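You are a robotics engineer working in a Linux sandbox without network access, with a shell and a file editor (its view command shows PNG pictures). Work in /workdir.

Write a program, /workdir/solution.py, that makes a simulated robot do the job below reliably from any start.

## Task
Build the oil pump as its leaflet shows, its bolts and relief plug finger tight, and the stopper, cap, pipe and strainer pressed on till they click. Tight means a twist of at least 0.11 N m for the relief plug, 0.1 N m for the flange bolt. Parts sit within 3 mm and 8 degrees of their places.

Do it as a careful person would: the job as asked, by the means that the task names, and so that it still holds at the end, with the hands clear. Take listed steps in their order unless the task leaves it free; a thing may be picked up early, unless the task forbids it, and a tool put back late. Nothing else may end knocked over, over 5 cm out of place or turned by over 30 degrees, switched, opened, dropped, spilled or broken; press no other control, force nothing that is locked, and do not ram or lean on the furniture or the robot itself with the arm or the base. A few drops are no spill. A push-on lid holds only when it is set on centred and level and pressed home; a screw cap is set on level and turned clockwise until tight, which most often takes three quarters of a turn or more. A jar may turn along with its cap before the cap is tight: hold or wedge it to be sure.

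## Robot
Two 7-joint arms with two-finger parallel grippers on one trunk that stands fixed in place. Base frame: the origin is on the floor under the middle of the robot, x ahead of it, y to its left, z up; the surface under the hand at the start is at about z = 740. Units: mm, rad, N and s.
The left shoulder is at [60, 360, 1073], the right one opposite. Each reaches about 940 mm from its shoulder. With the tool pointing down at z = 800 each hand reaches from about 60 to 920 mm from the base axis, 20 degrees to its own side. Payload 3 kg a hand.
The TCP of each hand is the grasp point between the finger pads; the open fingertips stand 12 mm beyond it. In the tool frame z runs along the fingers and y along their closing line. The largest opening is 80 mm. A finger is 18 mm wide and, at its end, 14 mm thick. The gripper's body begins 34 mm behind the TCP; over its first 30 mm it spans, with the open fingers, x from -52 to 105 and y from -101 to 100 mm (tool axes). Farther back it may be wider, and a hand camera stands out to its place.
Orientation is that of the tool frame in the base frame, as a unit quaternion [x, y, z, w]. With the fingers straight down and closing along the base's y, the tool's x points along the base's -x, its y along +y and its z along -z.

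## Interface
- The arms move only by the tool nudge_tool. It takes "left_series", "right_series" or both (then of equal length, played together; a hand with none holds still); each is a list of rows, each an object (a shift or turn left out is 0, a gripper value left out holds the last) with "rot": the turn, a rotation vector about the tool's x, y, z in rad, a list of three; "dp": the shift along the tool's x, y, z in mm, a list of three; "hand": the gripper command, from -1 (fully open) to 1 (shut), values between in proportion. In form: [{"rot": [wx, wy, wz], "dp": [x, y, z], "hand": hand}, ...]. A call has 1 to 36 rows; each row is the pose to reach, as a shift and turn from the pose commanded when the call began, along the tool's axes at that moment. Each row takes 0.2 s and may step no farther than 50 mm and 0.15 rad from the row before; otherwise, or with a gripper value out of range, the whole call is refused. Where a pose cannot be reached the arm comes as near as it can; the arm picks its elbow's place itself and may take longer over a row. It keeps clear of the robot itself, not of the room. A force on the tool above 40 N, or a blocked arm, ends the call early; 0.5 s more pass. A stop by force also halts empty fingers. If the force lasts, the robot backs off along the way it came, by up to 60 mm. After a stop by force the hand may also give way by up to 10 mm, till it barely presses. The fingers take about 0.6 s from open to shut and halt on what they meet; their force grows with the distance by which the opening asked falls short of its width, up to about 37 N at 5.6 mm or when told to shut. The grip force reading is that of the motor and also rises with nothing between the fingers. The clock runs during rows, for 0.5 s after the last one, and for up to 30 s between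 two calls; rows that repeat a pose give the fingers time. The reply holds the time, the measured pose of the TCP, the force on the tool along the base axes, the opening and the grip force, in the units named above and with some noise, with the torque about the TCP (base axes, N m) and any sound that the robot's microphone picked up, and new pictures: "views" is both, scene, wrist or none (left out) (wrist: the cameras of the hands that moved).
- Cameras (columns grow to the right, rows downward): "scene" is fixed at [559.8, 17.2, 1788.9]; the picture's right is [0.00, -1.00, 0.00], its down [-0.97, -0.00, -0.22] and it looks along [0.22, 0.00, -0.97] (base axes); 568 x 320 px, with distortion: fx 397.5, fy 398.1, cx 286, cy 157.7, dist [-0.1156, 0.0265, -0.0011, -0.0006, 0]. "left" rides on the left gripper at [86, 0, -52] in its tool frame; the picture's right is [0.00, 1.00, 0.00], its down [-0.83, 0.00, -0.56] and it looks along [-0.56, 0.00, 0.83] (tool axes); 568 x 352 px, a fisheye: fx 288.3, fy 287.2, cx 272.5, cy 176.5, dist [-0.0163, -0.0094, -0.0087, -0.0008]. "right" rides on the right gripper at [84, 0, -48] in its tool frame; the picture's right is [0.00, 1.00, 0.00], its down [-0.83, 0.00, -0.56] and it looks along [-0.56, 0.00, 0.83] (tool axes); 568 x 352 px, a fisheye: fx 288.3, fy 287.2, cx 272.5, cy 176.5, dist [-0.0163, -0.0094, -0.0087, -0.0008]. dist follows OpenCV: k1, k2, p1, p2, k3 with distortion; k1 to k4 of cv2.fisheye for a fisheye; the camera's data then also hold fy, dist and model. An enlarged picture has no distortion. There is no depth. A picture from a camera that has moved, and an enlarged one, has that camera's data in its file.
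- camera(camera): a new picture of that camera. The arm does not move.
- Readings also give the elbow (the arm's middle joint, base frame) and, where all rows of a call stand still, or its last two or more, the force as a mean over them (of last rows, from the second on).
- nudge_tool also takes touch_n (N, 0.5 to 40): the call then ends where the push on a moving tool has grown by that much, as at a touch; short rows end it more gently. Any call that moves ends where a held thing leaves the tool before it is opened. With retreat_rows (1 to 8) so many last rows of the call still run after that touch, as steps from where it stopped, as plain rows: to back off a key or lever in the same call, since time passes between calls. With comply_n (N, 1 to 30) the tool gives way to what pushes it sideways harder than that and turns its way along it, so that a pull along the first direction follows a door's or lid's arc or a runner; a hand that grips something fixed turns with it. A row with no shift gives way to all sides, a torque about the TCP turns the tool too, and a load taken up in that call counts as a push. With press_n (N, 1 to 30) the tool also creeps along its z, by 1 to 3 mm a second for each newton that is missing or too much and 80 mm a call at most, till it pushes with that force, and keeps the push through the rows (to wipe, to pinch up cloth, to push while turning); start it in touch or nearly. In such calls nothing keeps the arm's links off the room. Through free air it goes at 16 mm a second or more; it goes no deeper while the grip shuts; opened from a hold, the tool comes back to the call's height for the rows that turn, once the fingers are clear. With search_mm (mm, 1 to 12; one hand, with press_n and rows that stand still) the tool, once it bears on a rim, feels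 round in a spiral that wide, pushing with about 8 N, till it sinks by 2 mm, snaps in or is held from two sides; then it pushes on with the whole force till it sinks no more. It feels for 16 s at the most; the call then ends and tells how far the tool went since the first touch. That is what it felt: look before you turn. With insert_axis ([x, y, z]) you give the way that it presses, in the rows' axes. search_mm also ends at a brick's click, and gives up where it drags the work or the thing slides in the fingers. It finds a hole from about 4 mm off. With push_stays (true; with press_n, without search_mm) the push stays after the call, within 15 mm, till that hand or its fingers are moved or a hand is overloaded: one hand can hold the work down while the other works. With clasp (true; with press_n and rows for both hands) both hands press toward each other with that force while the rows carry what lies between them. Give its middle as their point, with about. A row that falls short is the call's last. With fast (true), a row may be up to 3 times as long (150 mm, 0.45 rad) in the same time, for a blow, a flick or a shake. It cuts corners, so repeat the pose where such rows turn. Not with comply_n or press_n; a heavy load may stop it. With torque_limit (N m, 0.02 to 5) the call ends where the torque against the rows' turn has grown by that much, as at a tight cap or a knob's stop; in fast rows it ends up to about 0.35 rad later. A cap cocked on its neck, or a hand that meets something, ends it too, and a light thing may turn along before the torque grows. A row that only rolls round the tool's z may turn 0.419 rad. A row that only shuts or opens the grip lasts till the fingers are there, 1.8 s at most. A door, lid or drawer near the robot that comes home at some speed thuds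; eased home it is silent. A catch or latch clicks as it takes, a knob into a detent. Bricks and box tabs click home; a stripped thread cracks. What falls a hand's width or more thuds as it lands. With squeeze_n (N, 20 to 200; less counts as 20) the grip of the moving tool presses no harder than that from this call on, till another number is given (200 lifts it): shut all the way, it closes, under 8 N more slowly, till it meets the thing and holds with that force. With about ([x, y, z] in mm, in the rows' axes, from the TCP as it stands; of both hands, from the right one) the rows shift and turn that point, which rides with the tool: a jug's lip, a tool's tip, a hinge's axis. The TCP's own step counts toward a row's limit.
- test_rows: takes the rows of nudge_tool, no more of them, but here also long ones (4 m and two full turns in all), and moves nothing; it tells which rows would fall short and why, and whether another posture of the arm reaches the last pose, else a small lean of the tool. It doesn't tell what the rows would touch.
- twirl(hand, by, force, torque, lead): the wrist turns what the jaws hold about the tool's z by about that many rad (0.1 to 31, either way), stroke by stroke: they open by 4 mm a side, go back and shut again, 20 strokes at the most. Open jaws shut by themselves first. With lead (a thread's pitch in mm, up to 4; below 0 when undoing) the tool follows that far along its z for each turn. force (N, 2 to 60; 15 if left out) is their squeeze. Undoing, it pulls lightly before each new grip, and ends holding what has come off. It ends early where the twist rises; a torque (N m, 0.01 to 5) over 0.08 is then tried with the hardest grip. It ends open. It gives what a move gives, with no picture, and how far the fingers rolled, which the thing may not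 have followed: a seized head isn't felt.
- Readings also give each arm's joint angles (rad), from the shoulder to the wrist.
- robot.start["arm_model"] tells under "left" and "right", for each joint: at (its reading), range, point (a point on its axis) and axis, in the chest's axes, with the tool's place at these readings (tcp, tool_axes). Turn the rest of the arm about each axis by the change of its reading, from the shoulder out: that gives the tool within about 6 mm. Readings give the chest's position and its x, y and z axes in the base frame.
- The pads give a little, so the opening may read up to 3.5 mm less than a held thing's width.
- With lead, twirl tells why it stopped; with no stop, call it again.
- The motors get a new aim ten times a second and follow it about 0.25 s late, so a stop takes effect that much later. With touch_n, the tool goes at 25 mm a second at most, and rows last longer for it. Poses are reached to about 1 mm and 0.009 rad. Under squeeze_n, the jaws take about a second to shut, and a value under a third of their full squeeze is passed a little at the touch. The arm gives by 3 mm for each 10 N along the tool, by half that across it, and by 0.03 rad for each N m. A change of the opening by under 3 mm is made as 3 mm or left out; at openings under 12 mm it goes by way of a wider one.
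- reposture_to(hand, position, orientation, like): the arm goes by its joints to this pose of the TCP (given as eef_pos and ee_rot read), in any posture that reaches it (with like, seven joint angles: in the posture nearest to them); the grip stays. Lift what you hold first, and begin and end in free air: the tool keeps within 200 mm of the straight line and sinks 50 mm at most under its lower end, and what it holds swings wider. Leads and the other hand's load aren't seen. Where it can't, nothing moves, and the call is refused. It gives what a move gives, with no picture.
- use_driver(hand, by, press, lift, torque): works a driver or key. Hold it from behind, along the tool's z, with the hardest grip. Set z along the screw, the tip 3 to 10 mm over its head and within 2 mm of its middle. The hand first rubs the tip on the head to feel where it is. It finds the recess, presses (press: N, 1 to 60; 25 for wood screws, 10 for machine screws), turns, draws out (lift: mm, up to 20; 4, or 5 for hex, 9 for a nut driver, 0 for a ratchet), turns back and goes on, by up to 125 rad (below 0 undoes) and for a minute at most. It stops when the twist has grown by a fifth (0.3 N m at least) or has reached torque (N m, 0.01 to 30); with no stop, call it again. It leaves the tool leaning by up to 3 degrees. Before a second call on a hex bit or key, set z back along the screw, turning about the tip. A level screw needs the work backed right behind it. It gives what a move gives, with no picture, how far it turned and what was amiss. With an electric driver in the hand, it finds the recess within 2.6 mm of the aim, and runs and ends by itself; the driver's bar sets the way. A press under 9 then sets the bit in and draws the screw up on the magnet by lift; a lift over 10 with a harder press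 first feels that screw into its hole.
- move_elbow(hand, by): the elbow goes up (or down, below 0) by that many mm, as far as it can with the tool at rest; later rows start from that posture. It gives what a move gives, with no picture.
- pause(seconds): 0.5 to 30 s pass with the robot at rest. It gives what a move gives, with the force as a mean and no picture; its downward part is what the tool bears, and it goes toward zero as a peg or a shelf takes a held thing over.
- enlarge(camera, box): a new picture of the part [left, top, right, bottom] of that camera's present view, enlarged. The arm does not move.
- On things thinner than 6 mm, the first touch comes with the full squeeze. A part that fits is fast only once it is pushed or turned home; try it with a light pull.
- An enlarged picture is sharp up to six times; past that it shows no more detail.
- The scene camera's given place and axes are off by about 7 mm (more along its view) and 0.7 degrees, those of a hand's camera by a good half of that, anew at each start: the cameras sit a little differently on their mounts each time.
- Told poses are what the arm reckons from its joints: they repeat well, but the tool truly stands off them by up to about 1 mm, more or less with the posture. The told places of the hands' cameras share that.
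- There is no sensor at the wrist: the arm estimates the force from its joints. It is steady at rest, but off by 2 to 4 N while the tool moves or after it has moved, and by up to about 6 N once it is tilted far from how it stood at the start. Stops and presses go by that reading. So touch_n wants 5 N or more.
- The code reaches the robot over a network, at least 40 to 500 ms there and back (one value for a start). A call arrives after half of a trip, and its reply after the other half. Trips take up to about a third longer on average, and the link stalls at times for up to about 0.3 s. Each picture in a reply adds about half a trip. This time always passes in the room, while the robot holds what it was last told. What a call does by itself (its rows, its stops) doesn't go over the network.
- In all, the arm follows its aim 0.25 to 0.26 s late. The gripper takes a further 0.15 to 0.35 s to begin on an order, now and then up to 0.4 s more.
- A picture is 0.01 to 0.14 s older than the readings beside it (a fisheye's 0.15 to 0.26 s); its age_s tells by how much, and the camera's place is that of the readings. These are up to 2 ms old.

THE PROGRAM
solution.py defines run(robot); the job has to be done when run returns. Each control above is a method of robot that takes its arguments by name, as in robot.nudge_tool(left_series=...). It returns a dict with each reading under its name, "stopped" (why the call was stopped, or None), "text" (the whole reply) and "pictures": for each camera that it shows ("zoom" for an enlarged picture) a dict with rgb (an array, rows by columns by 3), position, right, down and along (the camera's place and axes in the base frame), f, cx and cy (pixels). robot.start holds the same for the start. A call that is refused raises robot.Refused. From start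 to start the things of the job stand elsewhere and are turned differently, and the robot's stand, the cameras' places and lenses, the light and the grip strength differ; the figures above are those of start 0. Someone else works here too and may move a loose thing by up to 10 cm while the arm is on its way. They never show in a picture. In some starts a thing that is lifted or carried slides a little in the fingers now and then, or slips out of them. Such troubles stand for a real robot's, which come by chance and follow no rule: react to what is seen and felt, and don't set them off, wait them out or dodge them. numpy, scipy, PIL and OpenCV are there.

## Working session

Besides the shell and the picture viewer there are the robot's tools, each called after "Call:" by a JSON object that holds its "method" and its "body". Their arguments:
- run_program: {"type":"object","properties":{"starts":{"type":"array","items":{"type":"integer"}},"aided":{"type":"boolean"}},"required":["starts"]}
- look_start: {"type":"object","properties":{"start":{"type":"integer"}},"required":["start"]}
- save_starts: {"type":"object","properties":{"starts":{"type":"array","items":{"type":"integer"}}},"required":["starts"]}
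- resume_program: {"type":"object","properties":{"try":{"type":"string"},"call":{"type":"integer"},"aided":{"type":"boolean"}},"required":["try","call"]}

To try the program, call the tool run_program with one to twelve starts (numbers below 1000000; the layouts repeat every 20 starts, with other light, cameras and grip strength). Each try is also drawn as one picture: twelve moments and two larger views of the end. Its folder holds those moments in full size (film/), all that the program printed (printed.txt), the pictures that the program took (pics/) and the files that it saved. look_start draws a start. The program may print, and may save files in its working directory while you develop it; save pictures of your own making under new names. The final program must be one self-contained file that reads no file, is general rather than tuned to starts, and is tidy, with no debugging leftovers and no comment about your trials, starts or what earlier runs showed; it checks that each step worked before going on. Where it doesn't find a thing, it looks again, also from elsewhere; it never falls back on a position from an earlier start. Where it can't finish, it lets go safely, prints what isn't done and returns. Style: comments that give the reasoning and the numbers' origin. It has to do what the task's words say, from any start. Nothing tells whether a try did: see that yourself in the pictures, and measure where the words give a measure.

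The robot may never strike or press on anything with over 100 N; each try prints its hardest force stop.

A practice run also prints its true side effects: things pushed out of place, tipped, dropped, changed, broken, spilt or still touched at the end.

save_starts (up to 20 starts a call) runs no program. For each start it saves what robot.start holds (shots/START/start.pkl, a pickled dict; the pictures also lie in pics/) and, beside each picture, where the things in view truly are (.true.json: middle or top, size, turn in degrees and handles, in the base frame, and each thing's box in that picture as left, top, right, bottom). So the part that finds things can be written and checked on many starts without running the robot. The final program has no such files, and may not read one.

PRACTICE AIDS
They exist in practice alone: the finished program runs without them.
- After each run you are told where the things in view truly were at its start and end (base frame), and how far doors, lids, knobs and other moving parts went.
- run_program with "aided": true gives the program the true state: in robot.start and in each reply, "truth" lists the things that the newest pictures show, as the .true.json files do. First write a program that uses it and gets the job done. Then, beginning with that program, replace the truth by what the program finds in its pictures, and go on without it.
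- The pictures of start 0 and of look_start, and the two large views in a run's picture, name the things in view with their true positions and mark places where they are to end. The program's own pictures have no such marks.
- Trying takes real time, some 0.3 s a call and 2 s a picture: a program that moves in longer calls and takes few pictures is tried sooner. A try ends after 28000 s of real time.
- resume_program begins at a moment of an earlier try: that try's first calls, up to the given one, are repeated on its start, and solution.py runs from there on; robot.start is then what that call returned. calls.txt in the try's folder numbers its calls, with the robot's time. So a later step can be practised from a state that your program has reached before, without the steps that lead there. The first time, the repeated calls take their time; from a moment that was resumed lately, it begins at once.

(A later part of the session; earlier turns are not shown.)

```bash
cd /workdir && cat dev/src/g_bench*
```

```text
# ------------------------------------------------------------------ finding things

def centred(shape, middle, axes):
    return Pose(middle + axes[:, 2] * shape.length / 2, axes)


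def resting(shape, middle, axes, floor):
    """The pose of a shape that rests on a level floor with its middle over a point."""
    pose = centred(shape, middle, axes)
    return pose.shifted(UP * (floor - pose.of(shape.skin)[:, 2].min()))


def spins(shape):
    """Turns about its axis that show a shape to within 2.5 mm."""
    return np.arange(0, shape.period, min(shape.period / 4, np.degrees(2.5 / shape.radius))) if shape.period else [0]


def stances(shape, lean):
    """The axes that a shape may have at this lean, in steps that show its ends to within 1.2 mm."""
    if lean % 180 == 0:
        return [about_y(lean) @ about_z(spin) for spin in spins(shape)]
    step = min(12, np.degrees(2.4 / (shape.length / 2)))
    return [about_z(to) @ about_y(lean) @ about_z(shape.lying_spin) for to in np.arange(0, 360, step)]


def likeness(views, part, pose, free, **options):
    """Fits the part to the views and rates the result by both its edges and its colour."""
    share, pose = fit(views, part.shape, pose, free, part.depth(pose), **options)
    colour = np.mean([tint(view, part.shape, pose, part.depth(pose)) for view in views])
    return share * min(1, colour / 0.4), pose


def landed(part, pose, eye, relief):
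    """One picture gives no depth: slides a glimpsed part along the line of sight to where it would rest."""
    middle, skin = part.middle(pose), pose.of(part.shape.skin)
    shifts = np.arange(110 - middle[2], MAT - middle[2], -2)[:, None] * (eye - middle) / (eye - middle)[2]
    ground = np.argmax(np.r_[relief.under(middle + shifts) > (middle + shifts)[:, 2], True])
    for shift in shifts[:ground][::-1]:
        if np.mean(relief.under(skin + shift) > skin[:, 2] + shift[2] + 1) < 0.1:
            return pose.shifted(shift)
    return pose


def stands_out(part, pose, relief):
    """Whether a fair share of the part is above all that is known to be there, unlike a hole or another part."""
    skin = pose.of(part.shape.skin)
    return np.percentile(skin[:, 2] - relief.under(skin), 75) > min(4, part.shape.length / 4)


def near_any(point, others):
    return any(np.linalg.norm(point - other) < 9 for other in others)


def crossing(eyes, points):
    """Where the lines of sight from the eyes through the points come closest."""
    across = [np.eye(3) - np.outer(d, d) for d in unit(np.subtract(points, eyes))]
    return np.linalg.solve(sum(across), sum(a @ eye for a, eye in zip(across, eyes)))


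def recognise(views, part, rough, eye, relief):
    """The likeness and pose of a part that was glimpsed from eye, by two close views.  A glimpse
    often has the place right and the attitude wrong, so every way to lie or lean is tried again."""
    shape, middle, window = part.shape, part.middle(rough), 55 if part.flat else 28
    rise = (eye - middle) / (eye - middle)[2]       # it may stand in a hole, and so lie deeper than it seemed
    guesses = [rough.shifted(dz * rise) for dz in range(-21, 13, 3)]
    for lean in (15, 30, 45) if part.flat else (0, *shape.leans(), *range(15, 90, 15 if shape.length > 40 else 30)):
        poses = [centred(shape, middle, axes) for axes in stances(shape, lean)]
        if part.flat:       # a plate that tips over keeps its heading
            poses = [centred(shape, middle, p.axes @ about_z(rough.yaw - p.leans_to)) for p in poses]
        elif lean % 180 and shape.period:
            poses = [Pose(p.at, p.axes @ about_z(k * shape.period / 4)) for p in poses for k in range(4)]
        way = landed(part, poses[0], eye, relief).at - poses[0].at
        poses = [p.shifted(way + dz * rise) for p in poses for dz in (0, -shape.radius / 2)]
        for _, pose in scan(views[0], shape, poses, window, part.depth(poses[0]), 3):
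            _, other = scan(views[1], shape, [pose], window, part.depth(pose))[0]
            point = crossing([view.camera.at for view in views], [part.middle(pose), part.middle(other)])
            guesses += [pose, centred(shape, point, pose.axes)]
    reaches = (8, 6, 4)[:3 * part.flat] + (3, 2, 1.2, 0.7, 0.4)
    share, pose = best(likeness(views, part, guess, range(6), reaches=reaches) for guess in guesses)
    # Edges tell the lean only roughly; on a flat it is known from the shape.
    lean = min([0, *shape.leans()], key=lambda angle: abs(angle - pose.lean))
    if abs(lean - pose.lean) < (1 if part.flat else 18):
        axes = about_z(pose.leans_to) @ about_y(lean - pose.lean) @ about_z(-pose.leans_to) @ pose.axes
        level = best(likeness(views, part, centred(shape, part.middle(pose) + dz * UP, axes), (0, 1, 2, 5))
                     for dz in (-2, 0, 2))
        skin = level[1].of(shape.skin)
        rests = abs(np.min(skin[:, 2]) - np.median(relief.under(skin))) < 2.5
        if level[0] > (0.6 if rests else 0.85) * share:
            return level
    return share, pose


class Bench:
    """What stands where, and how the hands get round it."""

    def __init__(self, robot):
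        self.arms = Arm(robot, "left"), Arm(robot, "right")
        self.parts = kit()
        # The leaflet leans back behind the mat; a ramp at its steepest keeps the hands off it.
        self.fixtures = [block((x, 300), (-600, 600), 3 * (x - 150)) for x in range(140, 240, 8)]

    def relief(self, floor=MAT, without=None):
        parts = [p.pose.of(p.shape.skin) for p in self.parts if p.pose and p is not without]
        return Relief(floor, PUMP + self.fixtures + parts)

    def travel(self, arm, at, yaw, tilt, gap=None, load=None, via=()):
        """Takes the hand to at, over whatever is in the way.  A load (points in tool axes) goes as low
        as it safely can, so that it wouldn't fall far, and stops 8 mm over what lies beneath at."""
        wrist = arm.frame.of(at - arm.wrist_back * attitude(yaw, tilt)[:, 2])
        for other in self.arms:
            if other is not arm:        # the robot keeps its wrists some 250 mm apart
                other.park(max(300, other.outward * wrist[1] + 280))
        empty = load is None
        body = np.vstack([hand_points(int(max(arm.gap, gap or 0)) + 2)] + ([] if empty else [load]))
        corners = np.array([arm.at[:2], *via, at[:2]])
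        run = np.r_[0, np.cumsum(np.linalg.norm(np.diff(corners, axis=0), axis=1))]
        count = int(max(run[-1] / 24, np.hypot(yaw - arm.yaw, tilt - arm.tilt) / 8)) + 2
        way = np.linspace((0, 0, 0, arm.yaw, arm.tilt), (0, 0, 0, yaw, tilt), count)
        way[:, :2] = np.column_stack([np.interp(np.linspace(0, run[-1], count), run, c) for c in corners.T])
        for station in way[1:-1]:       # while it turns, the hand may have to draw back to stay within reach
            station[:2] = arm.drawn_back(vec(*station[:2], min(arm.at[2], at[2])), *station[3:], 12)[:2]
        relief = self.relief(floor=MAT + 22)        # a part that has been moved unseen is no higher than this
        need = np.array([relief.rise(Pose(p[:3], attitude(*p[3:])).of(body), 10) + (14 if empty else 8) for p in way])
        last = at[2] if empty else need[-1]
        need = maximum_filter1d(need, 3)
        need[0] = max(need[0], arm.at[2])
        if empty:
            need = np.maximum(need, np.linspace(arm.at[2], last, count))
        way[:, 2] = np.minimum(np.maximum.accumulate(need), np.maximum.accumulate(need[::-1])[::-1])
        goal = np.r_[at[:2], last, yaw, tilt]
        if gap is not None and abs(gap - arm.gap) > 6 and way[0, 2] > arm.at[2] + 3:
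            arm.go(way[0, :3])          # up before the fingers move
        # The first and last stations are given twice, or the arm would cut those corners.
        stopped = arm.follow([way[0], *way, way[-1], goal], gap, step=40 if empty else 30)
        if not stopped and 3 < np.linalg.norm(arm.at - goal[:3]) < 20:
            stopped = arm.follow([goal])
        if stopped or np.linalg.norm(arm.at - goal[:3]) > 6:
            raise Trouble(f"the {arm.side} hand didn't get to {np.round(goal[:3])}: {stopped or 'out of reach'}")

    def overlook(self, arm, spot, yaw, half=78):
        """Pictures of a square of 300 mm round spot: the whole view, then nine enlarged tiles, each with its middle."""
        middles = [vec(*spot[:2], -25) + about_z(yaw) @ (dx, dy, 0) for dx in (-95, 0, 95) for dy in (-100, 0, 100)]
        self.travel(arm, arm.drawn_back(middles[4] - 55 * heading(yaw) + 175 * UP, yaw, 0, 25), yaw, 0, gap=80)
        return [(arm.look(), middles[4])] + [(arm.zoom(middle, half), middle) for middle in middles]

    def sightings(self, part, tiles, poses, count, relief=None):
        """The best places for the part in the tiles that no other part has, as (likeness, pose, eye).  poses
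        gives the poses to try at a tile's middle; with a relief, their level is only a first guess."""
        shape, found = part.shape, []
        for view, middle in tiles[:1] if part.flat else tiles[1:]:
            tried = poses(middle)
            places = scan(view, shape, tried, 150 if part.flat else 52, part.depth(tried[0]), 2 + count // 4)
            found += [(score, pose, view) for score, pose in places if not self.taken(part, pose)]
        rated = []
        for _, pose, view in sorted(found, key=lambda f: -f[0])[:count]:
            eye, free = view.camera.at, (0, 1, 3, 4, 5) if pose.lean > 10 else (0, 1, 5) if shape.period else (0, 1)
            if relief and part.flat:    # a plate is big enough for its size to tell its level and slant
                rated.append((*likeness([view], part, pose, range(6), reaches=(8, 6, 4, 3, 2, 1.2)), eye))
            else:
                rated.append((*likeness([view], part, landed(part, pose, eye, relief) if relief else pose, free), eye))
        return rated

    def taken(self, part, pose):
        """Whether another part is known to stand at this place in the kit."""
        return any(apart(part.middle(pose), p.middle(p.pose)) < min(p.shape.radius, 45) + 3
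                   for p in self.parts if p.pose and p is not part and not p.entered)

    def survey(self):
        """Calibrates both hands on the pump body and finds the parts on either side of it."""
        left, right = self.arms
        right.park()
        calibrate(left, find_body(left))
        left.park()
        calibrate(right, left.frame)
        right.park()
        sides = [self.overlook(arm, vec(-20, 275 * np.sign(arm.shoulder[1])), 0) for arm in self.arms[::-1]]
        found = []
        for part in {p.shape: p for p in self.parts}.values():
            def standing(middle):
                return [Pose(vec(*middle[:2], part.floor + part.height), about_z(spin)) for spin in spins(part.shape)]
            count = 5 + sum(p.shape is part.shape for p in self.parts)
            found += [(*seen, part.shape) for tiles in sides for seen in self.sightings(part, tiles, standing, count)]
        # The clearest sightings choose first: each gear looks fairly like the other one, too.
        for share, pose, _, shape in sorted(found, key=lambda f: -f[0]):
            part = next((p for p in self.parts if p.shape is shape and not p.pose), None)
            if part and share > 0.3 and not self.taken(part, pose):
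                part.home = part.pose = pose
                DEBUG("found", part.name, share, pose.at, pose.yaw)
                if shape is GASKET:     # it lies on two rails
                    self.fixtures += [pose.of(block((-34, 34), (y - 3, y + 3), -2)) for y in (-38, 38)]
        holes = np.array([p.pose.at for p in self.parts if p.pose and p.floor == TRAY])
        if len(holes):      # the tray has a rim of 33 mm round its holes
            self.fixtures.append(block(*zip(holes.min(0)[:2] - 33, holes.max(0)[:2] + 33), TRAY))

    def close_views(self, target, half, count):
        """Enlarged pictures of a point from as many clear directions, at least 50 degrees apart, by one hand.
        For a point far out, the hand stands back and tilts."""
        relief, options = self.relief(), []
        for arm, yaw, tilt, back in product(self.arms, range(-210, 211, 15), (0, 15, 30), (15, 65)):
            tool = Pose(target + UP * (20 + half + max(0, tilt - 15)) - back * heading(yaw), attitude(yaw, tilt))
            if arm.reaches(tool.at, yaw, tilt, 20):
                lift = max(0, relief.rise(tool.of(hand_points(80)), 10) + 14)
                sight = np.linspace(target, tool.of(arm.mount.at) + UP * lift, 40)[3:]
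                cost = 0.3 * (lift + tilt + back) + 3 * max(0, relief.rise(sight, 3))
                cost += 0.05 * (abs(yaw - arm.bearing(target)) + apart(arm.at, target))
                options.append((cost, arm, tool.at + UP * lift, yaw, tilt))
        views = []
        for _ in range(count):
            if not options:
                raise Trouble(f"no hand gets a view of {np.round(target)}")
            _, arm, at, yaw, tilt = cheapest(options)
            self.travel(arm, at, yaw, tilt, gap=80)
            views.append(arm.zoom(target, half))
            options = [(o[0] + 10 * (abs(wrap(o[3] - yaw)) < 70), *o[1:]) for o in options
                       if o[1] is arm and abs(wrap(o[3] - yaw)) > 50]
        return views

    def examine(self, part, rough, eye):
        """Takes a close look from two sides at what was glimpsed from eye.  Gives its likeness and its pose."""
        shape, middle = part.shape, part.middle(rough)
        views = self.close_views(middle - 4 * unit(eye - middle), max(shape.radius, shape.length / 2) + 22, 2)
        return recognise(views, part, rough, eye, self.relief())

    def glimpses(self, part, tiles, tried):
        """Untried places in the tiles where the part may be, upright, lying or leaning."""
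        shape, relief, seen = part.shape, self.relief(), []
        for lean in [0] if part.flat else [0, *shape.leans(), 30, 60]:
            def poses(middle):
                # A plate may even hang on the long shaft; the rest can't lie higher than on the cover's boss.
                top = 60 if part.flat else min(28, relief.under(middle, 45))
                return [resting(shape, middle, axes, floor) for axes in stances(shape, lean)
                        for floor in np.arange(MAT + 6, top + 8, 14 if shape.radius > 15 else 28)]
            seen += [(share, pose, eye) for share, pose, eye in self.sightings(part, tiles, poses, 8, relief)
                     if share > 0.2 and not self.taken(part, pose) and not near_any(part.middle(pose), tried)]
            if seen and best(seen)[0] > 0.6:
                break
        return seen

    def search(self, part, near):
        """Yields what may be the part, as (likeness, pose): round near first, then all over the bench."""
        grid = sorted((vec(-20, y, 0) for y in (-330, -110, 110, 330)), key=lambda spot: apart(spot, near))
        towards_pump = np.degrees(np.arctan2(-near[1], max(-near[0], 1)))
        looks = [(near, towards_pump), (near, 0 if abs(towards_pump) > 35 else -70)]
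        looks += [(spot, yaw) for spot in grid for yaw in (0, -80 * np.sign(spot[1]))]
        relief, tried = self.relief(), []
        # What has fallen onto the pump is hard to make out from afar, so the spot under near gets a close look, too.
        fallen = 0.45, centred(part.shape, vec(*near[:2], relief.under(near) + 10), np.eye(3)), near + 200 * UP
        for spot, yaw in looks:
            arm = min(self.arms, key=lambda a: apart(a.shoulder, spot))
            spot = spot - heading(arm.bearing(spot)) * max(0, apart(arm.shoulder, spot) - 770)
            tiles, enough = [], len(tried) + 4
            with suppress(Trouble):     # the other looks make up for one that the hand doesn't get to
                tiles = self.overlook(arm, spot, yaw, max(78, 55 + part.shape.length / 2))
            for _, rough, eye in sorted([fallen, *self.glimpses(part, tiles, tried)], key=lambda g: -g[0]):
                if len(tried) < enough and not near_any(part.middle(rough), tried):
                    tried.append(part.middle(rough))
                    with suppress(Trouble):     # a false glimpse may lie out of reach
                        share, pose = self.examine(part, rough, eye)
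                        DEBUG("  examined", _, rough.at, rough.lean, share, pose.at, pose.lean, pose.leans_to, stands_out(part, pose, relief), TRUTH(self.arms[0], part, pose))
                        if stands_out(part, pose, relief):
                            yield share, pose

    def find(self, part, near):
        """The pose of a part that isn't where it was, or None.  Other things can pass for it with a likeness
        of about a half, so such a sighting counts only if the bench shows nothing better, and twice at most."""
        share, pose = 0.35, None
        for sighting in self.search(part, near):
            share, pose = best([(share, pose), sighting])
            if share > 0.58:
                break
        else:
            part.doubts += 1
            if not pose or part.doubts > 2:
                return None
        # Where both ends are alike, the one nearer the robot is the handier top.
        flip = part.shape.two_way and pose.lean > 80 and pose.axes[0, 2] > 0
        return centred(part.shape, part.middle(pose), pose.axes * (1, -1, -1)) if flip else pose

    def follow_pump(self):
        """The pump stands loose.  If it has been shifted, the frame goes with it and the rest stays behind."""
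        lids = [Part("body", BODY, MAT, 40, 0, 0, (0, 0, 0), 0, 0)] + [p for p in self.parts if p.flat and p.entered]
        lid, seat = lids[-1], vec(*lids[-1].seat)
        view, = self.close_views(seat, 130, 1)
        guesses = [Pose(seat, about_z(yaw)) for yaw in range(-30, 31, 3)]
        share, seen = fit([view], lid.shape, scan(view, lid.shape, guesses, 100)[0][1], (0, 1, 5))
        DEBUG("  pump", share, seen.at, seen.yaw)
        if share < 0.45 or max(apart(seen.at, seat), abs(seen.yaw)) < 2:
            return
        share, seen = self.examine(lid, seen, view.camera.at)
        if share < 0.45 or abs(seen.at[2] - seat[2]) > 2:
            return
        moved, tower = Pose(vec(*seen.at[:2], 0), about_z(seen.yaw)), Pose(vec(*TOWER, TOWER_TOP))
        stayed, went = (fit([view], TOWER_SHAPE, pose, (0, 1))[0] for pose in (tower, moved.carry(tower)))
        if apart(seen.at, seat) > 10 and stayed > max(went, 0.2):       # chance edges reach a share of 0.2
            raise RuntimeError(f"the {lid.name} has come off the pump again")
        DEBUG("  PUMP MOVED", share, moved.at, moved.yaw, stayed, went)
        for arm in self.arms:
            arm.rebase(arm.frame.carry(moved))
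        self.fixtures = [moved.local(points) for points in self.fixtures]
        for part in self.parts:
            if not part.entered:
                part.home, part.pose = (pose and pose.seen_from(moved) for pose in (part.home, part.pose))
```

```bash
cd /workdir && cat dev/src/c_vision* dev/src/f_kit*
```

```text
# ------------------------------------------------------------------ vision

def ramp(value, low, high):
    return np.clip((value - low) / (high - low), 0, 1)


def colour_share(rgb, colour, least=0.18):
    """How well pixels (0 to 255) pass for one of the kit's colours, 0 to 1; least is the dullest that counts."""
    hue, sat, val = np.moveaxis(cv2.cvtColor(np.float32(rgb) / 255, cv2.COLOR_RGB2HSV), -1, 0)
    if colour == "pale":
        return ramp(sat, 0.38, 0.25) * ramp(val, 0.15, 0.3)
    if colour == "dark":
        return ramp(val, 0.55, 0.3) * ramp(sat * val, 0.1, 0.06)
    middle, width = {"red": (0, 18), "yellow": (46, 20), "green": (135, 30), "cyan": (190, 18)}[colour]
    if colour == "green":       # the mat is green too, but duller than the spring
        least = max(least, 0.36)
    return ramp(abs(wrap(hue - middle)), width + 10, width) * ramp(sat, least, least + 0.14)


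class View:
    """One picture, placed in a frame; fix corrects the told camera (shift, then turn, in its own axes)."""

    def __init__(self, picture, fix, frame):
        self.picture = picture
        u, _, vt = np.linalg.svd(np.column_stack([picture[k] for k in ("right", "down", "along")]))
        self.told = Pose(np.array(picture["position"], float), u @ vt).seen_from(frame)
        self.rgb = np.float32(picture["rgb"])
        self.soft = cv2.GaussianBlur(self.rgb, (0, 0), 0.8)
        self.correct(fix)

    def correct(self, fix):
        self.camera = self.told.carry(Pose(np.zeros(3)).moved(fix))
        return self

    def pixels(self, points):
        return lens(self.picture, self.camera.local(points))

    def shows(self, px, margin=1):
        return ((px > margin) & (px < np.array(self.rgb.shape[1::-1]) - 1 - margin)).all(-1)

    def sample(self, px, image=None):
        px = np.float32(px)
        return cv2.remap(self.soft if image is None else image, px[..., 0], px[..., 1],
                         cv2.INTER_LINEAR, borderMode=cv2.BORDER_REPLICATE)

    def per_mm(self, point):
        return self.picture["f"] / np.linalg.norm(point - self.camera.at)

    def layers(self, corner, size, z, colour):
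        """The picture laid onto a level square, one pixel a mm, rows along x: edge directions
        (as doubled angles, so that light on dark counts like dark on light) and the colour's share."""
        x, y = np.meshgrid(corner[0] + np.arange(size), corner[1] + np.arange(size), indexing="ij")
        px = self.pixels(np.stack([x, y, np.full(x.shape, z)], -1))
        blur = 0.35 * self.per_mm(vec(x.mean(), y.mean(), z))
        plan = self.sample(px, cv2.GaussianBlur(self.rgb, (0, 0), blur))
        gx, gy = np.gradient(plan, axis=(0, 1))
        xx, yy, xy = (cv2.GaussianBlur(g.sum(2), (0, 0), 0.7) for g in (gx * gx, gy * gy, gx * gy))
        strength = xx + yy + 150            # slopes under 12 grey levels a mm count for little
        layers = np.dstack([(xx - yy) / strength, 2 * xy / strength, colour_share(plan, colour)])
        return np.float32(layers * self.shows(px)[..., None])

    def seek_edges(self, edges, reach):
        """Looks across each edge point for the nearest strong change of colour.
        Gives where it lies, the direction of the search and whether there is one."""
        px = self.pixels(edges[:, :3])
        if not len(px):
            return px, px, np.zeros(0, bool)
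        along = unit(self.pixels(edges[:, :3] + 0.1 * edges[:, 3:]) - px)
        across = along[:, ::-1] * (-1, 1)
        steps = np.arange(-reach - 1, reach + 1.1, 0.5)
        track = px[:, None] + steps[:, None] * across[:, None]
        strips = [self.sample(track + k * along[:, None]) for k in (-1, 0, 1)]
        mean = sum(strips) / 3
        slope = np.linalg.norm(mean[:, 2:] - mean[:, :-2], axis=2)
        sideways = np.linalg.norm(strips[2] - strips[0], axis=2)[:, 2:-2] / 2
        a, b, c, steps = slope[:, :-2], slope[:, 1:-1], slope[:, 2:], steps[2:-2]
        # An edge is a peak of the slope, above the grain, that runs within 30 degrees of the model's.
        peak = (b >= a) & (b >= c) & (b > 4) & (sideways < 0.6 * b)
        row, k = np.arange(len(px)), np.argmax(peak * b * np.exp(-1.5 * (steps / reach) ** 2), 1)
        a, b, c = a[row, k], b[row, k], c[row, k]
        offset = steps[k] + 0.25 * (a - c) / np.minimum(a - 2 * b + c, -1e-3)
        found = peak[row, k] & self.shows(px, reach)
        return px + (offset * found)[:, None] * across, across, found


def lens(picture, local):
    """Pixels of points in the camera's axes, for a fisheye or an enlarged picture."""
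    if picture.get("model") == "fisheye":
        r = np.maximum(np.hypot(local[..., 0], local[..., 1]), 1e-6)
        angle = np.minimum(np.arctan2(r, local[..., 2]), 1.3)
        scale = angle * np.polyval([*picture["dist"][3::-1], 1], angle ** 2) / r
    else:
        scale = 1 / np.maximum(local[..., 2], 1)
    focal = vec(picture["f"], picture.get("fy", picture["f"]))
    return local[..., :2] * scale[..., None] * focal + (picture["cx"], picture["cy"])


def visible(view, shape, pose, depth):
    """The edges that the shape shows in this pose, down to depth below its top."""
    e = shape.edges(pose.local(view.camera.at))
    e = e[e[:, 2] > -depth - 0.3]
    return np.hstack([pose.of(e[:, :3]), e[:, 3:] @ pose.axes.T])


def scan(view, shape, poses, half, depth=np.inf, count=1):
    """Slides the shape, as it looks in each of the poses, up to half (mm) either way on the level.
    Gives the best places as (score, pose)."""
    eye, middle = view.camera.at, np.round(np.mean([p.at[:2] for p in poses], 0))
    pad = int(max(shape.radius, shape.length * 0.7)) + 16
    layers, best, which = {}, np.full((2 * half + 1,) * 2, -1, np.float32), 0
    for k, pose in enumerate(poses):
        edges, core = visible(view, shape, pose, depth), pose.of(shape.core[shape.core[:, 2] > -depth])
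        level = 2 * round(np.median(edges[:, 2]) / 2)
        if level not in layers:
            layers[level] = view.layers(middle - half - pad, 2 * (half + pad) + 1, level, shape.colour)

        def flat(p):
            return (eye + (p - eye) * (level - eye[2]) / (p[:, 2:] - eye[2]))[:, :2] - middle + pad

        def cells(p):
            return tuple(np.clip(np.round(p), 0, 2 * pad).astype(int).T)
        # What lies far off the level would shift against the rest as the shape slides.
        edges, core = edges[abs(edges[:, 2] - level) < 15], core[abs(core[:, 2] - level) < 15]
        at = flat(edges[:, :3])
        dx, dy = unit(flat(edges[:, :3] + 0.1 * edges[:, 3:]) - at).T
        doubled = np.column_stack([dy * dy - dx * dx, -2 * dx * dy, 0 * dx])
        # Every direction weighs about the same, or any long straight edge would pass for a lying pin.
        weight = 1 / (len(at) / 20 + (np.maximum(doubled @ doubled.T, 0) ** 2).sum(1))
        around = (at + 3 * unit(at - at.mean(0)))[ConvexHull(at).vertices]
        stencil = np.zeros((2 * pad + 1, 2 * pad + 1, 3), np.float32)
        np.add.at(stencil, cells(at), doubled * weight[:, None] / weight.sum())
        np.add.at(stencil, cells(flat(core)), vec(0, 0, 0.5 / max(len(core), 1)))
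        np.add.at(stencil, cells(around), vec(0, 0, -0.25 / len(around)))
        score = cv2.matchTemplate(layers[level], stencil, cv2.TM_CCORR)
        best, which = np.maximum(best, score), np.where(score > best, k, which)
    places = []
    for _ in range(count):
        i, j = np.unravel_index(np.argmax(best), best.shape)
        pose = poses[which[i, j]]
        places.append((best[i, j], pose.shifted((i - half, j - half, 0))))
        cv2.circle(best, (int(j), int(i)), max(12, int(shape.radius)), -1, -1)
    return places


def fit(views, shape, pose, free, depth=np.inf, reaches=(2.0, 1.2, 0.7, 0.4)):
    """Moves the shape onto the edges of the pictures.  free lists the coordinates that may
    change (0 to 2 shifts, 3 to 5 turns); reaches are the search widths in mm.
    Gives the share of the shape's edges that the pictures bear out, and the pose."""
    basis = np.diag([1, 1, 1, *[1 / shape.radius] * 3])[list(free)]
    for reach in reaches:
        pairs = []
        for view in views:
            e = visible(view, shape, pose, depth)
            seen, across, found = view.seek_edges(e, max(1.5, reach * view.per_mm(pose.at)))
            pairs.append((view, pose.local(e[found, :3]), seen[found], across[found]))

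        def misses(x):
            now = pose.moved(x @ basis)
            return np.concatenate([((v.pixels(now.of(p)) - seen) * across).sum(1) / v.per_mm(pose.at)
                                   for v, p, seen, across in pairs] + [0.05 * x])
        pose = pose.moved(least_squares(misses, np.zeros(len(basis)), loss="cauchy", f_scale=reach / 3,
                                        max_nfev=12).x @ basis)
    return support(views, shape, pose, depth), pose


def best(scored):
    """The entry with the highest first member."""
    return max(scored, key=lambda entry: entry[0])


def cheapest(options):
    """The entry with the lowest first member."""
    return min(options, key=lambda entry: entry[0])


def support(views, shape, pose, depth=np.inf):
    """Share of the edges that lie within 0.3 mm (0.7 pixels at least) of one in the pictures."""
    hits, total = 0, 0
    for view in views:
        e = visible(view, shape, pose, depth)
        px, near = view.pixels(e[:, :3]), max(0.7, 0.3 * view.per_mm(pose.at))
        seen, _, found = view.seek_edges(e, near + 1)
        hits += np.sum(found & (np.linalg.norm(seen - px, axis=1) < near))
        total += max(view.shows(px).sum(), 0.7 * len(px))       # some of it may be out of the picture
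    return hits / max(total, 1)


def tint(view, shape, pose, depth=np.inf):
    """How much of the shape's inside has its colour in the picture."""
    px = view.pixels(pose.of(shape.core[shape.core[:, 2] > -depth]))
    return (colour_share(view.sample(px[None]), shape.colour) * view.shows(px)).mean()


# ------------------------------------------------------------------ the kit

@dataclass(eq=False)
class Part:
    """Levels are those of the part's top, in the pump's frame."""
    name: str
    shape: object
    floor: float            # the level of what it stands in or on in the kit
    height: float           # how much of it shows there
    width: float            # between the pads
    bite: float             # how far the fingertips go below its top
    seat: tuple             # where its top belongs
    rest: float             # the level to which it goes in without force
    sure: float             # the level under which it is guided and may be let go
    joint: str = "loose"    # or "tight", "snap", "thread"
    pitch: float = 0.0
    home: Pose = None       # where it was first seen
    pose: Pose = None       # where it was last seen
    entered: bool = False
    doubts: int = 0         # how many searches for it have ended without a clear sighting

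    @property
    def hidden(self):
        return self.shape in (PLUNGER, SPRING)

    @property
    def flat(self):
        return isinstance(self.shape, Plate)

    def middle(self, pose):
        return pose.of((0, 0, -self.shape.length / 2))

    def depth(self, pose):
        """How far below its top its edges can be counted on to show."""
        return self.height if pose.lean < 30 else np.inf

    def in_seat(self, pose):
        """Whether it is in its seat: right down if it goes in loosely, else far enough to be pressed or screwed."""
        highest = self.seat[2] + 1.8 if self.joint == "loose" else self.sure + 1
        return (apart(pose.at, self.seat) < 2 and self.seat[2] - 2 < pose.at[2] < highest
                and pose.lean < (2 if self.flat else 6))


def kit():
    """The parts in the leaflet's order.  The short gear goes before the long one, whose shaft would be in the way."""
    return [
        Part("short gear", SHORT_GEAR, TRAY, 42, 12, 17, (0, -GEAR_OFFSET, 20), 20, 26),
        Part("long gear", LONG_GEAR, TRAY, 82, 12, 22, (0, GEAR_OFFSET, 60), 60, 66),
        *[Part(f"dowel {k}", DOWEL, TRAY, 15, 8, 8, (*hole, 11.5), 15, 20.5, "tight")
          for k, hole in enumerate(DOWEL_HOLES, 1)],
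        Part("relief plunger", PLUNGER, TRAY, 16, 14, 8, (*TOWER, -10), 31, 38.5),
        Part("relief spring", SPRING, TRAY, 17, 12, 8, (*TOWER, 13), 31, 39.5),
        Part("relief plug", PLUG, TRAY, 14, 19, 9.5, (*TOWER, 34.8), 40.5, 41.5, "thread", 1.5),
        Part("gasket", GASKET, RAILS, 2, 38, 7, (0, 0, 2.2), 9, 10.5),
        Part("cover", COVER, MAT, 26, 60, 12, (0, 0, 28), 28, 31),
        *[Part(f"flange bolt {k}", BOLT, TRAY, 25, 13, 7.5, (*hole, 25), 32.7, 40, "thread", 1.25)
          for k, hole in enumerate(BOLT_HOLES, 1)],
        Part("stopper", STOPPER, TRAY, 12, 18, 9, (*OUTLET, 32), 33, 35.5, "snap"),
        Part("collar", COLLAR, MAT, 10, 22, 8, (0, GEAR_OFFSET, 38.5), 38.5, 55),
        Part("sprocket", SPROCKET, MAT, 11, 43, 9, (0, GEAR_OFFSET, 49.4), 49.4, 56),
        Part("cap", CAP, MAT, 14, 20, 11, (0, GEAR_OFFSET, 64.2), 65.2, 70, "snap"),
        Part("pipe", PIPE, TRAY, 61, 16, 20, (*INLET, 77.3), 78.3, 81.5, "snap"),
        Part("strainer", STRAINER, MAT, 23.8, 44.4, 11, (*INLET, 90.7), 91.7, 95, "snap"),
    ]


# ------------------------------------------------------------------ room to move

@lru_cache(maxsize=None)
def hand_points(gap):
    """A lattice that fills the hand at this opening, in tool axes."""
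    g = gap / 2
    boxes = [
        ((-9, g, -8), (9, g + 14, 12)),                 # finger
        ((-10.5, g + 4, -20), (10.5, g + 21, -8)),      # its crank
        ((-10.5, g + 10, -34), (10.5, g + 26, -20)),
        ((-18, 0, -70), (18, 101, -34)),                # body
        ((-52, 0, -80), (-18, 18, -44)),                # box on its back
        ((62, 0, -70), (115, 17, -34)),                 # camera
        ((-55, 0, -190), (55, 55, -100)),               # wrist
    ]
    spacings = (4, 5, 5, 7, 7, 7, 18)                   # no obstacle is thinner than a dowel
    half = np.vstack([list(product(*(np.linspace(a, b, int(np.ceil((b - a) / spacing)) + 1) for a, b in zip(*box))))
                      for box, spacing in zip(boxes, spacings)])
    return np.vstack([half, half * (1, -1, 1)])


def block(x, y, z):
    return np.array(list(product(x, y, [z])), float)


# The body, the relief tower, the web between them and the base plate.
PUMP = [BODY.skin, TOWER_SHAPE.skin + (*TOWER, TOWER_TOP), block((-7, 7), (-90, -55), -8),
        block((-65, 65), (-121, 78), BASE)]


class Relief:
    """The height of everything on the table, in cells of a mm.  Things are given as clouds of points."""
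    corner = vec(-330, -600)

    def __init__(self, floor, things):
        heights = np.full((600, 1200), floor, np.float32)
        slices = [(level, p[p[:, 2] > level - 0.3, :2])
                  for p in things for level in np.unique(np.round(2 * p[:, 2])) / 2]
        for level, points in sorted(slices, key=lambda s: s[0]):
            if level > floor:
                cells = np.int32(np.round(points - self.corner))[:, ::-1]
                cv2.fillConvexPoly(heights, cv2.convexHull(np.ascontiguousarray(cells)), float(level))
        self.widened = {0: heights}

    def under(self, points, margin=0):
        """The greatest height within margin of each point."""
        if margin not in self.widened:
            disc = cv2.getStructuringElement(cv2.MORPH_ELLIPSE, (2 * margin + 1,) * 2)
            self.widened[margin] = cv2.dilate(self.widened[0], disc)
        cells = np.clip(np.round(points[..., :2] - self.corner), 0, (599, 1199)).astype(int)
        return self.widened[margin][cells[..., 0], cells[..., 1]]

    def rise(self, points, margin):
        """By how much the points have to go up to be clear; negative if they are."""
        return np.max(self.under(points, margin) - points[..., 2])


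def strain(arm, relief, at, yaw, tilt, gap):
    """How awkward a pose of the hand is, and how much higher it has to stay to touch nothing.
    The weights put room beside the hand first, then a clear view, spare reach and an upright tool."""
    if not arm.reaches(at, yaw, tilt, 12):
        return np.inf, 0.0
    tool = Pose(at, attitude(yaw, tilt))
    hand = tool.of(hand_points(gap))
    shy = max(0.0, relief.rise(hand, 0) + 0.8)
    crowding = sum(np.clip(relief.rise(hand, margin) - shy, 0, 4) for margin in (1, 3, 6, 10))
    blind = relief.rise(tool.of(np.linspace((14, 0, 0), arm.mount.at, 25)), 3) > shy
    spare = min(arm.spare_reach(at, yaw, tilt), 35)
    return 2.5 * crowding + 12 * blind - 0.4 * spare + 0.5 * abs(tilt) + 0.04 * abs(yaw - arm.bearing(at)), shy
```

```bash
cd /workdir && sed -n 1,300p dev/src/h_job*
```

```text
# ------------------------------------------------------------------ planning a grip

@dataclass
class Pinch:
    point: np.ndarray       # the point of the part that comes midway between the pads
    depth: float            # how far the fingertips reach under it
    width: float
    yaws: np.ndarray
    seats: bool = False     # whether the part can be set in from there
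    cost: float = 0.0
    least: float = 2.5      # the depth with which it just holds


@dataclass
class Grip:
    arm: Arm
    pinch: Pinch
    at: np.ndarray
    yaw: float
    tilt: float

    def held(self, pose):
        return pose.seen_from(Pose(self.at, attitude(self.yaw, self.tilt)))

    def righting_tilt(self, pose):
        """The tilt at which the hand holds a part upright that it has taken in this pose."""
        axes = self.held(pose).axes
        return np.degrees(np.arctan2(-axes[0, 2], -axes[2, 2]))

    def like(self, other):
        return (self.arm is other.arm and apart(self.at, other.at) < 15
                and abs(self.yaw - other.yaw) < 25 and abs(self.tilt - other.tilt) < 8)


PLUG_START = 48     # the plug only stands in the mouth until it has been turned so far that its thread has caught


def every(step):
    return np.arange(-360, 361, step)


def gasket_pinches(part):
    """The gasket's lobes leave no room beside the shafts, so it is taken across its waist, from cusp (13.3) to
    edge (51.4), set back by 0.6 so that the slanting inner finger passes midway between the shafts."""
    pose = line = part.pose
    if apart(pose.at, part.seat) < 18:      # it has fallen over the shafts, so these set the fingers' line
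        line = Pose(pose.at * (1, 0, 1), about_z(-wrap(pose.yaw, 180)) @ pose.axes)
    fall = 19 * abs(pose.axes[2, 0])        # from the middle of the waist to its lower end
    # It is set in with a tilt, which lifts the middle of the pads by 2 mm.
    ways = [Pinch(line.of((x, -0.6 * side, 0)), part.bite + fall, part.width, line.yaw + 90 * side + every(360),
                  seats, cost=0 if seats else 30, least=4.5 if seats else 3.5 + fall)
            for x, side, seats in product((-32.35, 32.35), (-1, 1), {pose.lean < 1.5, False})]
    # Flat on the mat or askew, it may be taken between a lobe and an end, to be put back on its rails.
    slant = np.radians(pose.lean)
    return ways + [Pinch(pose.of((0, y, 0)), 5 + 12 * np.sin(slant), 21.4 * np.cos(slant), pose.yaw + every(180),
                         least=1) for y in (-48.8, 48.8)]


def pinches(part):
    """The ways to pinch the part as it is."""
    pose, shape = part.pose, part.shape
    if shape is GASKET:
        return gasket_pinches(part)
    if shape is COVER:      # by the ends of its boss, or across it
        return [Pinch(pose.at, part.bite, part.width, pose.yaw + every(180), pose.lean < 3),
                Pinch(pose.at, part.bite, 24, pose.yaw + 90 + every(180))]
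    if pose.lean < 10:
        return [Pinch(pose.at, part.bite, part.width, pose.yaw + every(60 if part.pitch else 10), True)]
    # A slanting finger spans 15 mm along the part: it has to miss flanges and teeth, and be near a long part's middle.
    down = {PLUG: -3, BOLT: -3, SHORT_GEAR: 4, LONG_GEAR: 30, PIPE: 25, STRAINER: 3}.get(shape, 0)
    yaws = pose.leans_to + every(180 if pose.lean < 170 else 20)
    foot = pose.of((0, 0, 1 - shape.length))
    ways = [Pinch(pose.of((0, 0, -down)), 9, part.width, yaws, True),
            Pinch(foot, 7 if pose.lean < 170 else 4.5, 2 * shape.profile[-2, 0], yaws, cost=10)]
    # In a tight corner any grab round its middle will do; the pads turn it into line.
    for turn in range(0, 180, 30):
        closing = heading(pose.leans_to + turn + 90)
        across = (pose.of(shape.skin) - part.middle(pose)) @ closing
        if np.ptp(across) < 70:
            point = part.middle(pose) + closing * (across.max() + across.min()) / 2
            ways.append(Pinch(point, 7, np.ptp(across), pose.leans_to + turn + every(180), cost=40 if turn else 20))
    return ways


def grips(arm, part, relief):
    """The best grips of one hand for each pinch and tilt, as (cost, grip)."""
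    tilts = (0, 4, 8, 12, 15, 18, 22)
    if part.pose.lean >= 10:
        tilts = (-50, -45, -35, -25, -12, 0, 12) + (25, 38) * part.flat
    for pinch, tilt, aside in product(pinches(part), tilts, (0, -6, 6)):
        options = []
        for yaw in pinch.yaws:
            at = pinch.point + aside * heading(yaw) + UP * (finger_drop(tilt) - pinch.depth)
            cost, shy = strain(arm, relief, at, yaw, tilt, int(pinch.width) + 8)
            if np.isfinite(cost) and pinch.depth - shy > pinch.least:
                shy = min(shy, pinch.depth - 2.5)       # for the thin gasket the fingertips go right down to the mat
                grip = Grip(arm, replace(pinch, depth=pinch.depth - shy), at + UP * shy, yaw, tilt)
                askew = part.flat * max(0, 158 - grip.held(part.pose).lean)       # the fingers off square with a plate
                options.append((cost + pinch.cost + 4 * (shy + askew) + 5 * abs(aside), grip))
        yield from sorted(options, key=lambda option: option[0])[:3 if aside == 0 else 1]


def seatings(part, grip, relief, phase):
    """The ways to hold the part upright at its seat from this grip, as (cost, (top, yaw, tilt)).
    phase is the yaw that the part needs there."""
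    held, tilt, period = grip.held(part.pose), grip.righting_tilt(part.pose), part.shape.period
    if not grip.pinch.seats or not -25 < tilt < 57:
        return
    yaws = every(10)
    if period and not part.pitch:
        yaws = every(period) + phase - Pose(held.at, attitude(0, tilt) @ held.axes).yaw
    top, sweep = vec(*part.seat[:2], part.rest), (0, 16, 32, PLUG_START) if part.shape is PLUG else (0,)
    gap = int(grip.pinch.width) + 6
    for yaw in yaws:
        cost, shy = np.max([strain(grip.arm, relief, top - attitude(y, tilt) @ held.at, y, tilt, gap)
                            for y in yaw - np.array(sweep)], axis=0)
        if np.isfinite(cost) and part.rest + shy <= part.sure:
            yield cost + 2 * shy + 0.03 * abs(yaw - grip.yaw), (top + UP * shy, yaw, tilt)


def layings(part, grip, relief):
    """The ways to lay the part down from this grip, as (cost, (top, yaw, tilt), the pose in which it comes to rest).
    A plate goes back to its place in the kit, the cover also in front of the pump.  The rest goes to the free mat,
    as it is or tipped upwards, and best with its top towards the robot, where the hand can slant down to it."""
    arm, shape, held = grip.arm, part.shape, grip.held(part.pose)
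    if part.flat and part.home:
        places, floor = [part.home.at] + [vec(-132, 0, part.home.at[2])] * (shape is COVER), part.floor
        tilts = [grip.tilt, grip.righting_tilt(part.pose)]
        yaws = grip.yaw + wrap(part.home.yaw - part.pose.yaw, shape.period) + every(360)
    else:
        front = -85 - shape.length / 2      # 20 mm from the base plate
        places, floor = [vec(front, y, 0) for y in (-130, -60, 10, 110)] + [vec(-10, -200, 0), vec(-20, 117, 0)], MAT
        tilts, yaws = [grip.tilt] + [20, 27] * bool(grip.tilt < -20), grip.yaw + every(30)
    for spot, yaw, tilt in product(places, yaws, tilts):
        if not arm.reaches(spot, yaw, tilt, 0):
            continue
        laid = resting(shape, spot, attitude(yaw, tilt) @ held.axes, floor + 0.5)
        cost, shy = strain(arm, relief, laid.at - attitude(yaw, tilt) @ held.at, yaw, tilt, int(grip.pinch.width) + 8)
        if np.isfinite(cost) and shy < 8 and relief.rise(laid.of(shape.skin), 10) < 0:
            lean = min([0, *shape.leans()], key=lambda angle: abs(angle - laid.lean))
            towards = 30 * round(laid.leans_to / 30) * bool(lean)
            cost += 4 * shy + 0.03 * abs(yaw - grip.yaw) + abs(lean - laid.lean)
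            cost += 0.2 * (apart(spot, grip.at) if part.flat else bool(lean) * (180 - abs(towards)))
            axes = part.home.axes if part.flat else about_z(towards) @ about_y(lean)
            yield cost, (laid.at + UP * shy, yaw, tilt), resting(shape, spot, axes, floor)


# ------------------------------------------------------------------ the job

class Job(Bench):
    def __init__(self, robot):
        super().__init__(robot)
        self.holding = None     # the part in a hand, with its grip and its pose in the tool's axes
        self.tried = []         # the grips that were tried on the present part

    def options(self, part, relief):
        """The grips on the part as (cost, grip), and the ways to set it in from them as (cost, grip, goal)."""
        # A grip that has failed once may have been unlucky; after that, others go first.
        picks = [(cost + 80 * max(0, sum(map(grip.like, self.tried)) - 1), grip)
                 for arm in self.arms for cost, grip in grips(arm, part, relief)]
        # The gears mesh when they are turned from the leaflet's phase by opposite angles.
        phase = -self.parts[0].pose.yaw if part.shape is LONG_GEAR else 0.0
        return picks, [(cost + more, grip, goal)
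                       for cost, grip in picks for more, goal in seatings(part, grip, relief, phase)]

    def plan(self, part):
        """The best grip, its goal (top, yaw, tilt) and whether that is the seat; if not, it is a handier place."""
        relief = self.relief(without=part)
        picks, direct = self.options(part, relief)
        if direct:
            return *cheapest(direct)[1:], True
        # What counts is whether it can be set in from the new place, or else at least be tipped up from there.
        by_tilt = {(grip.arm, grip.tilt): (cost, grip) for cost, grip in sorted(picks, key=lambda pick: -pick[0])}
        ways = [(cost + more, grip, *way)
                for cost, grip in by_tilt.values() for more, *way in layings(part, grip, relief)]
        choice, outlook = (np.inf,), {}
        for cost, grip, goal, outcome in sorted(ways, key=lambda way: way[0]):
            key = tuple(np.round(outcome.of(UP), 1))
            if cost < choice[0] and key not in outlook and len(outlook) < 60:
                picks, direct = self.options(replace(part, pose=outcome), relief)
                tips = outcome.lean < 170 and any(g.tilt < -40 for _, g in picks)
                outlook[key] = 0 if direct else 150 if tips else 300
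            choice = cheapest([choice, (cost + outlook.get(key, np.inf), grip, goal)])
        if np.isinf(choice[0]):
            raise Trouble(f"the {part.name} lies where no hand can take it")
        return *choice[1:], False

    def take(self, part, grip):
        """Measures the part from afar and from just above it, then picks it up."""
        arm, pinch, shape, planned = grip.arm, grip.pinch, part.shape, part.pose
        depth, free = part.depth(planned), (0, 1, 5) if shape.period or planned.lean > 10 else (0, 1)

        def glance(pose):
            lying = planned.lean > 30
            half = max(shape.radius, lying * shape.length / 2) + 18
            view = arm.zoom(part.middle(pose) if lying else pose.at - 5 * UP, half)
            share, pose = best(fit([view], shape, pose.shifted(d * heading(grip.yaw)), free, depth) for d in (-3, 0, 3))
            DEBUG("  glance", share, pose.at - planned.at)
            if share < 0.3:
                raise Trouble(f"the {part.name} has been moved", planned.at)
            return view, pose

        def aim(pose):
            turn = Rotation.from_matrix(pose.axes @ planned.axes.T).as_rotvec(degrees=True)[2]
            return vec(*pose.at[:2], planned.at[2]) + about_z(turn) @ (grip.at - planned.at), grip.yaw + turn

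        self.travel(arm, grip.at + 80 * UP, grip.yaw, grip.tilt, gap=min(80, pinch.width + 32))
        far, seen = glance(planned)
        at, yaw = aim(seen)
        hover = pinch.depth + 6 + (planned.lean > 10) * shape.radius
        arm.go(at + UP * hover, yaw, grip.tilt, gap=pinch.width + 9, step=25)
        near, _ = glance(seen)
        _, both = fit([far, near], shape, seen, (2, *free), depth)
        seen = both if abs(both.at[2] - seen.at[2]) < 1.6 else seen
        at, yaw = aim(seen)
        DEBUG("  both", _, both.at - planned.at, yaw - grip.yaw, TRUTH(arm, part, seen))
        self.lower(arm, at, yaw, grip.tilt)
        if arm.at[2] > at[2] + max(pinch.depth - 1, 2.5):
            arm.go(at + 50 * UP, step=15)
            raise Trouble(f"the fingers met something at the {part.name}", planned.at)
        arm.trim(vec(*at[:2], max(at[2], arm.at[2] - 1)), yaw, grip.tilt, 0.8)
        arm.grip(0, squeeze_n=20 if shape in (GASKET, SPRING) else 200)       # those two would buckle
        held = seen.seen_from(arm.tool)
        held.at[1] -= arm.tool.local(seen.of(planned.local(pinch.point)))[1]    # the pads centre it
        if not pinch.seats:
            pinch.width = min(pinch.width, arm.gap + 2)     # it may have turned between the pads
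        grip.at, grip.yaw, part.pose, self.holding = arm.at, yaw, None, (part, grip, held)
        DEBUG("  grip", arm.at - at, arm.gap, arm.force)
        arm.move(arm.at + 20 * UP, step=10)
        self.check_grip()

    def lower(self, arm, at, yaw, tilt):
        """Goes down to at, or until something is touched.  The force reading jumps by several N in free
        air too, so a stop well short is tried again more firmly."""
        for touch in (8, 14):
            stopped = arm.move(at, yaw, tilt, step=4, touch_n=touch)
            DEBUG("  lower", touch, bool(stopped), arm.at - at, arm.force, arm.gap)
            if not stopped or arm.at[2] < at[2] + 1.5 or arm.lost_hold:
                return

    def check_grip(self):
        part, grip, held = self.holding
        if grip.arm.lost_hold:
            grip.arm.settle()       # the fingers are still closing
        if grip.arm.gap < max(grip.pinch.width - 5, 2):       # the pads give by up to 3.5 mm
            self.holding = None
            raise Trouble(f"the {part.name} slipped out of the fingers", grip.arm.tool.of(held.at))

    def carry(self, top, yaw, tilt):
        """Brings the held part over a place.  It goes round the front of the pump rather than across it."""
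        part, grip, held = self.holding
        arm, start = grip.arm, grip.arm.at
        across = start[1] * top[1] < 0 and abs(start[1]) > 100 and abs(top[1]) > 30
        via = [(-95, 80 * np.sign(start[1])), (-95, top[1])] if across else []
        if part.shape is COVER and start[1] < -150 < top[1]:        # 104 by 120 mm, it needs a wider berth
            via = [(-95, -205), (-135, -160), (-135, top[1])]
        at = top - attitude(yaw, tilt) @ held.at
        sag = max(0, grip.pinch.depth - 10) * UP @ attitude(yaw, tilt)      # a deep grip leaves room for a long slide
        try:
            self.travel(arm, at, yaw, tilt, load=held.of(part.shape.skin) - sag, via=via)
        finally:
            self.check_grip()
        arm.trim(vec(*at[:2], arm.at[2]), yaw, tilt)
        self.check_grip()

    def let_go(self):
        part, grip, held = self.holding
        arm = grip.arm
        pose, self.holding = arm.tool.carry(held), None
        arm.grip(grip.pinch.width + 7)
        arm.move(arm.at + UP * (pose.of(part.shape.skin)[:, 2].max() - arm.at[2] + finger_drop(arm.tilt) + 14), step=12)
        return pose

    def put_down(self, top, yaw, tilt):
        """Sets the held part down anywhere but in its seat.  Gives where."""
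        _, grip, held = self.holding
        self.carry(top, yaw, tilt)
        self.lower(grip.arm, top - attitude(yaw, tilt) @ held.at, yaw, tilt)
        return self.let_go().at

    def put_back(self):
        _, grip, held = self.holding
        return self.put_down(Pose(grip.at, attitude(grip.yaw, grip.tilt)).of(held.at), grip.yaw, grip.tilt)

    def allow_for_slide(self):
        """A part may have slid down between the pads on the way, as far as to their tips: a picture tells."""
        part, grip, held = self.holding
        shape, pose = part.shape, grip.arm.tool.carry(held)
        half = min(shape.length, 50) / 2
        view = grip.arm.zoom(pose.at - UP * half, max(shape.radius, half) + 14)
        slides = np.arange(0, max(7, grip.pinch.depth), 2)
        share, seen = best(fit([view], shape, pose.shifted(-dz * UP), (2,)) for dz in slides)
        DEBUG("  in hand", share, seen.at[2] - pose.at[2], grip.arm.gap, TRUTH(grip.arm, part, pose))
        if share > 0.35 and seen.at[2] < pose.at[2] - 1.2:
            held.at = grip.arm.tool.local(seen.at)

    def set_in(self, top, yaw, tilt):
        """Lowers the held part into or onto its seat, far enough to be let go."""
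        part, grip, held = self.holding
        arm = grip.arm
```

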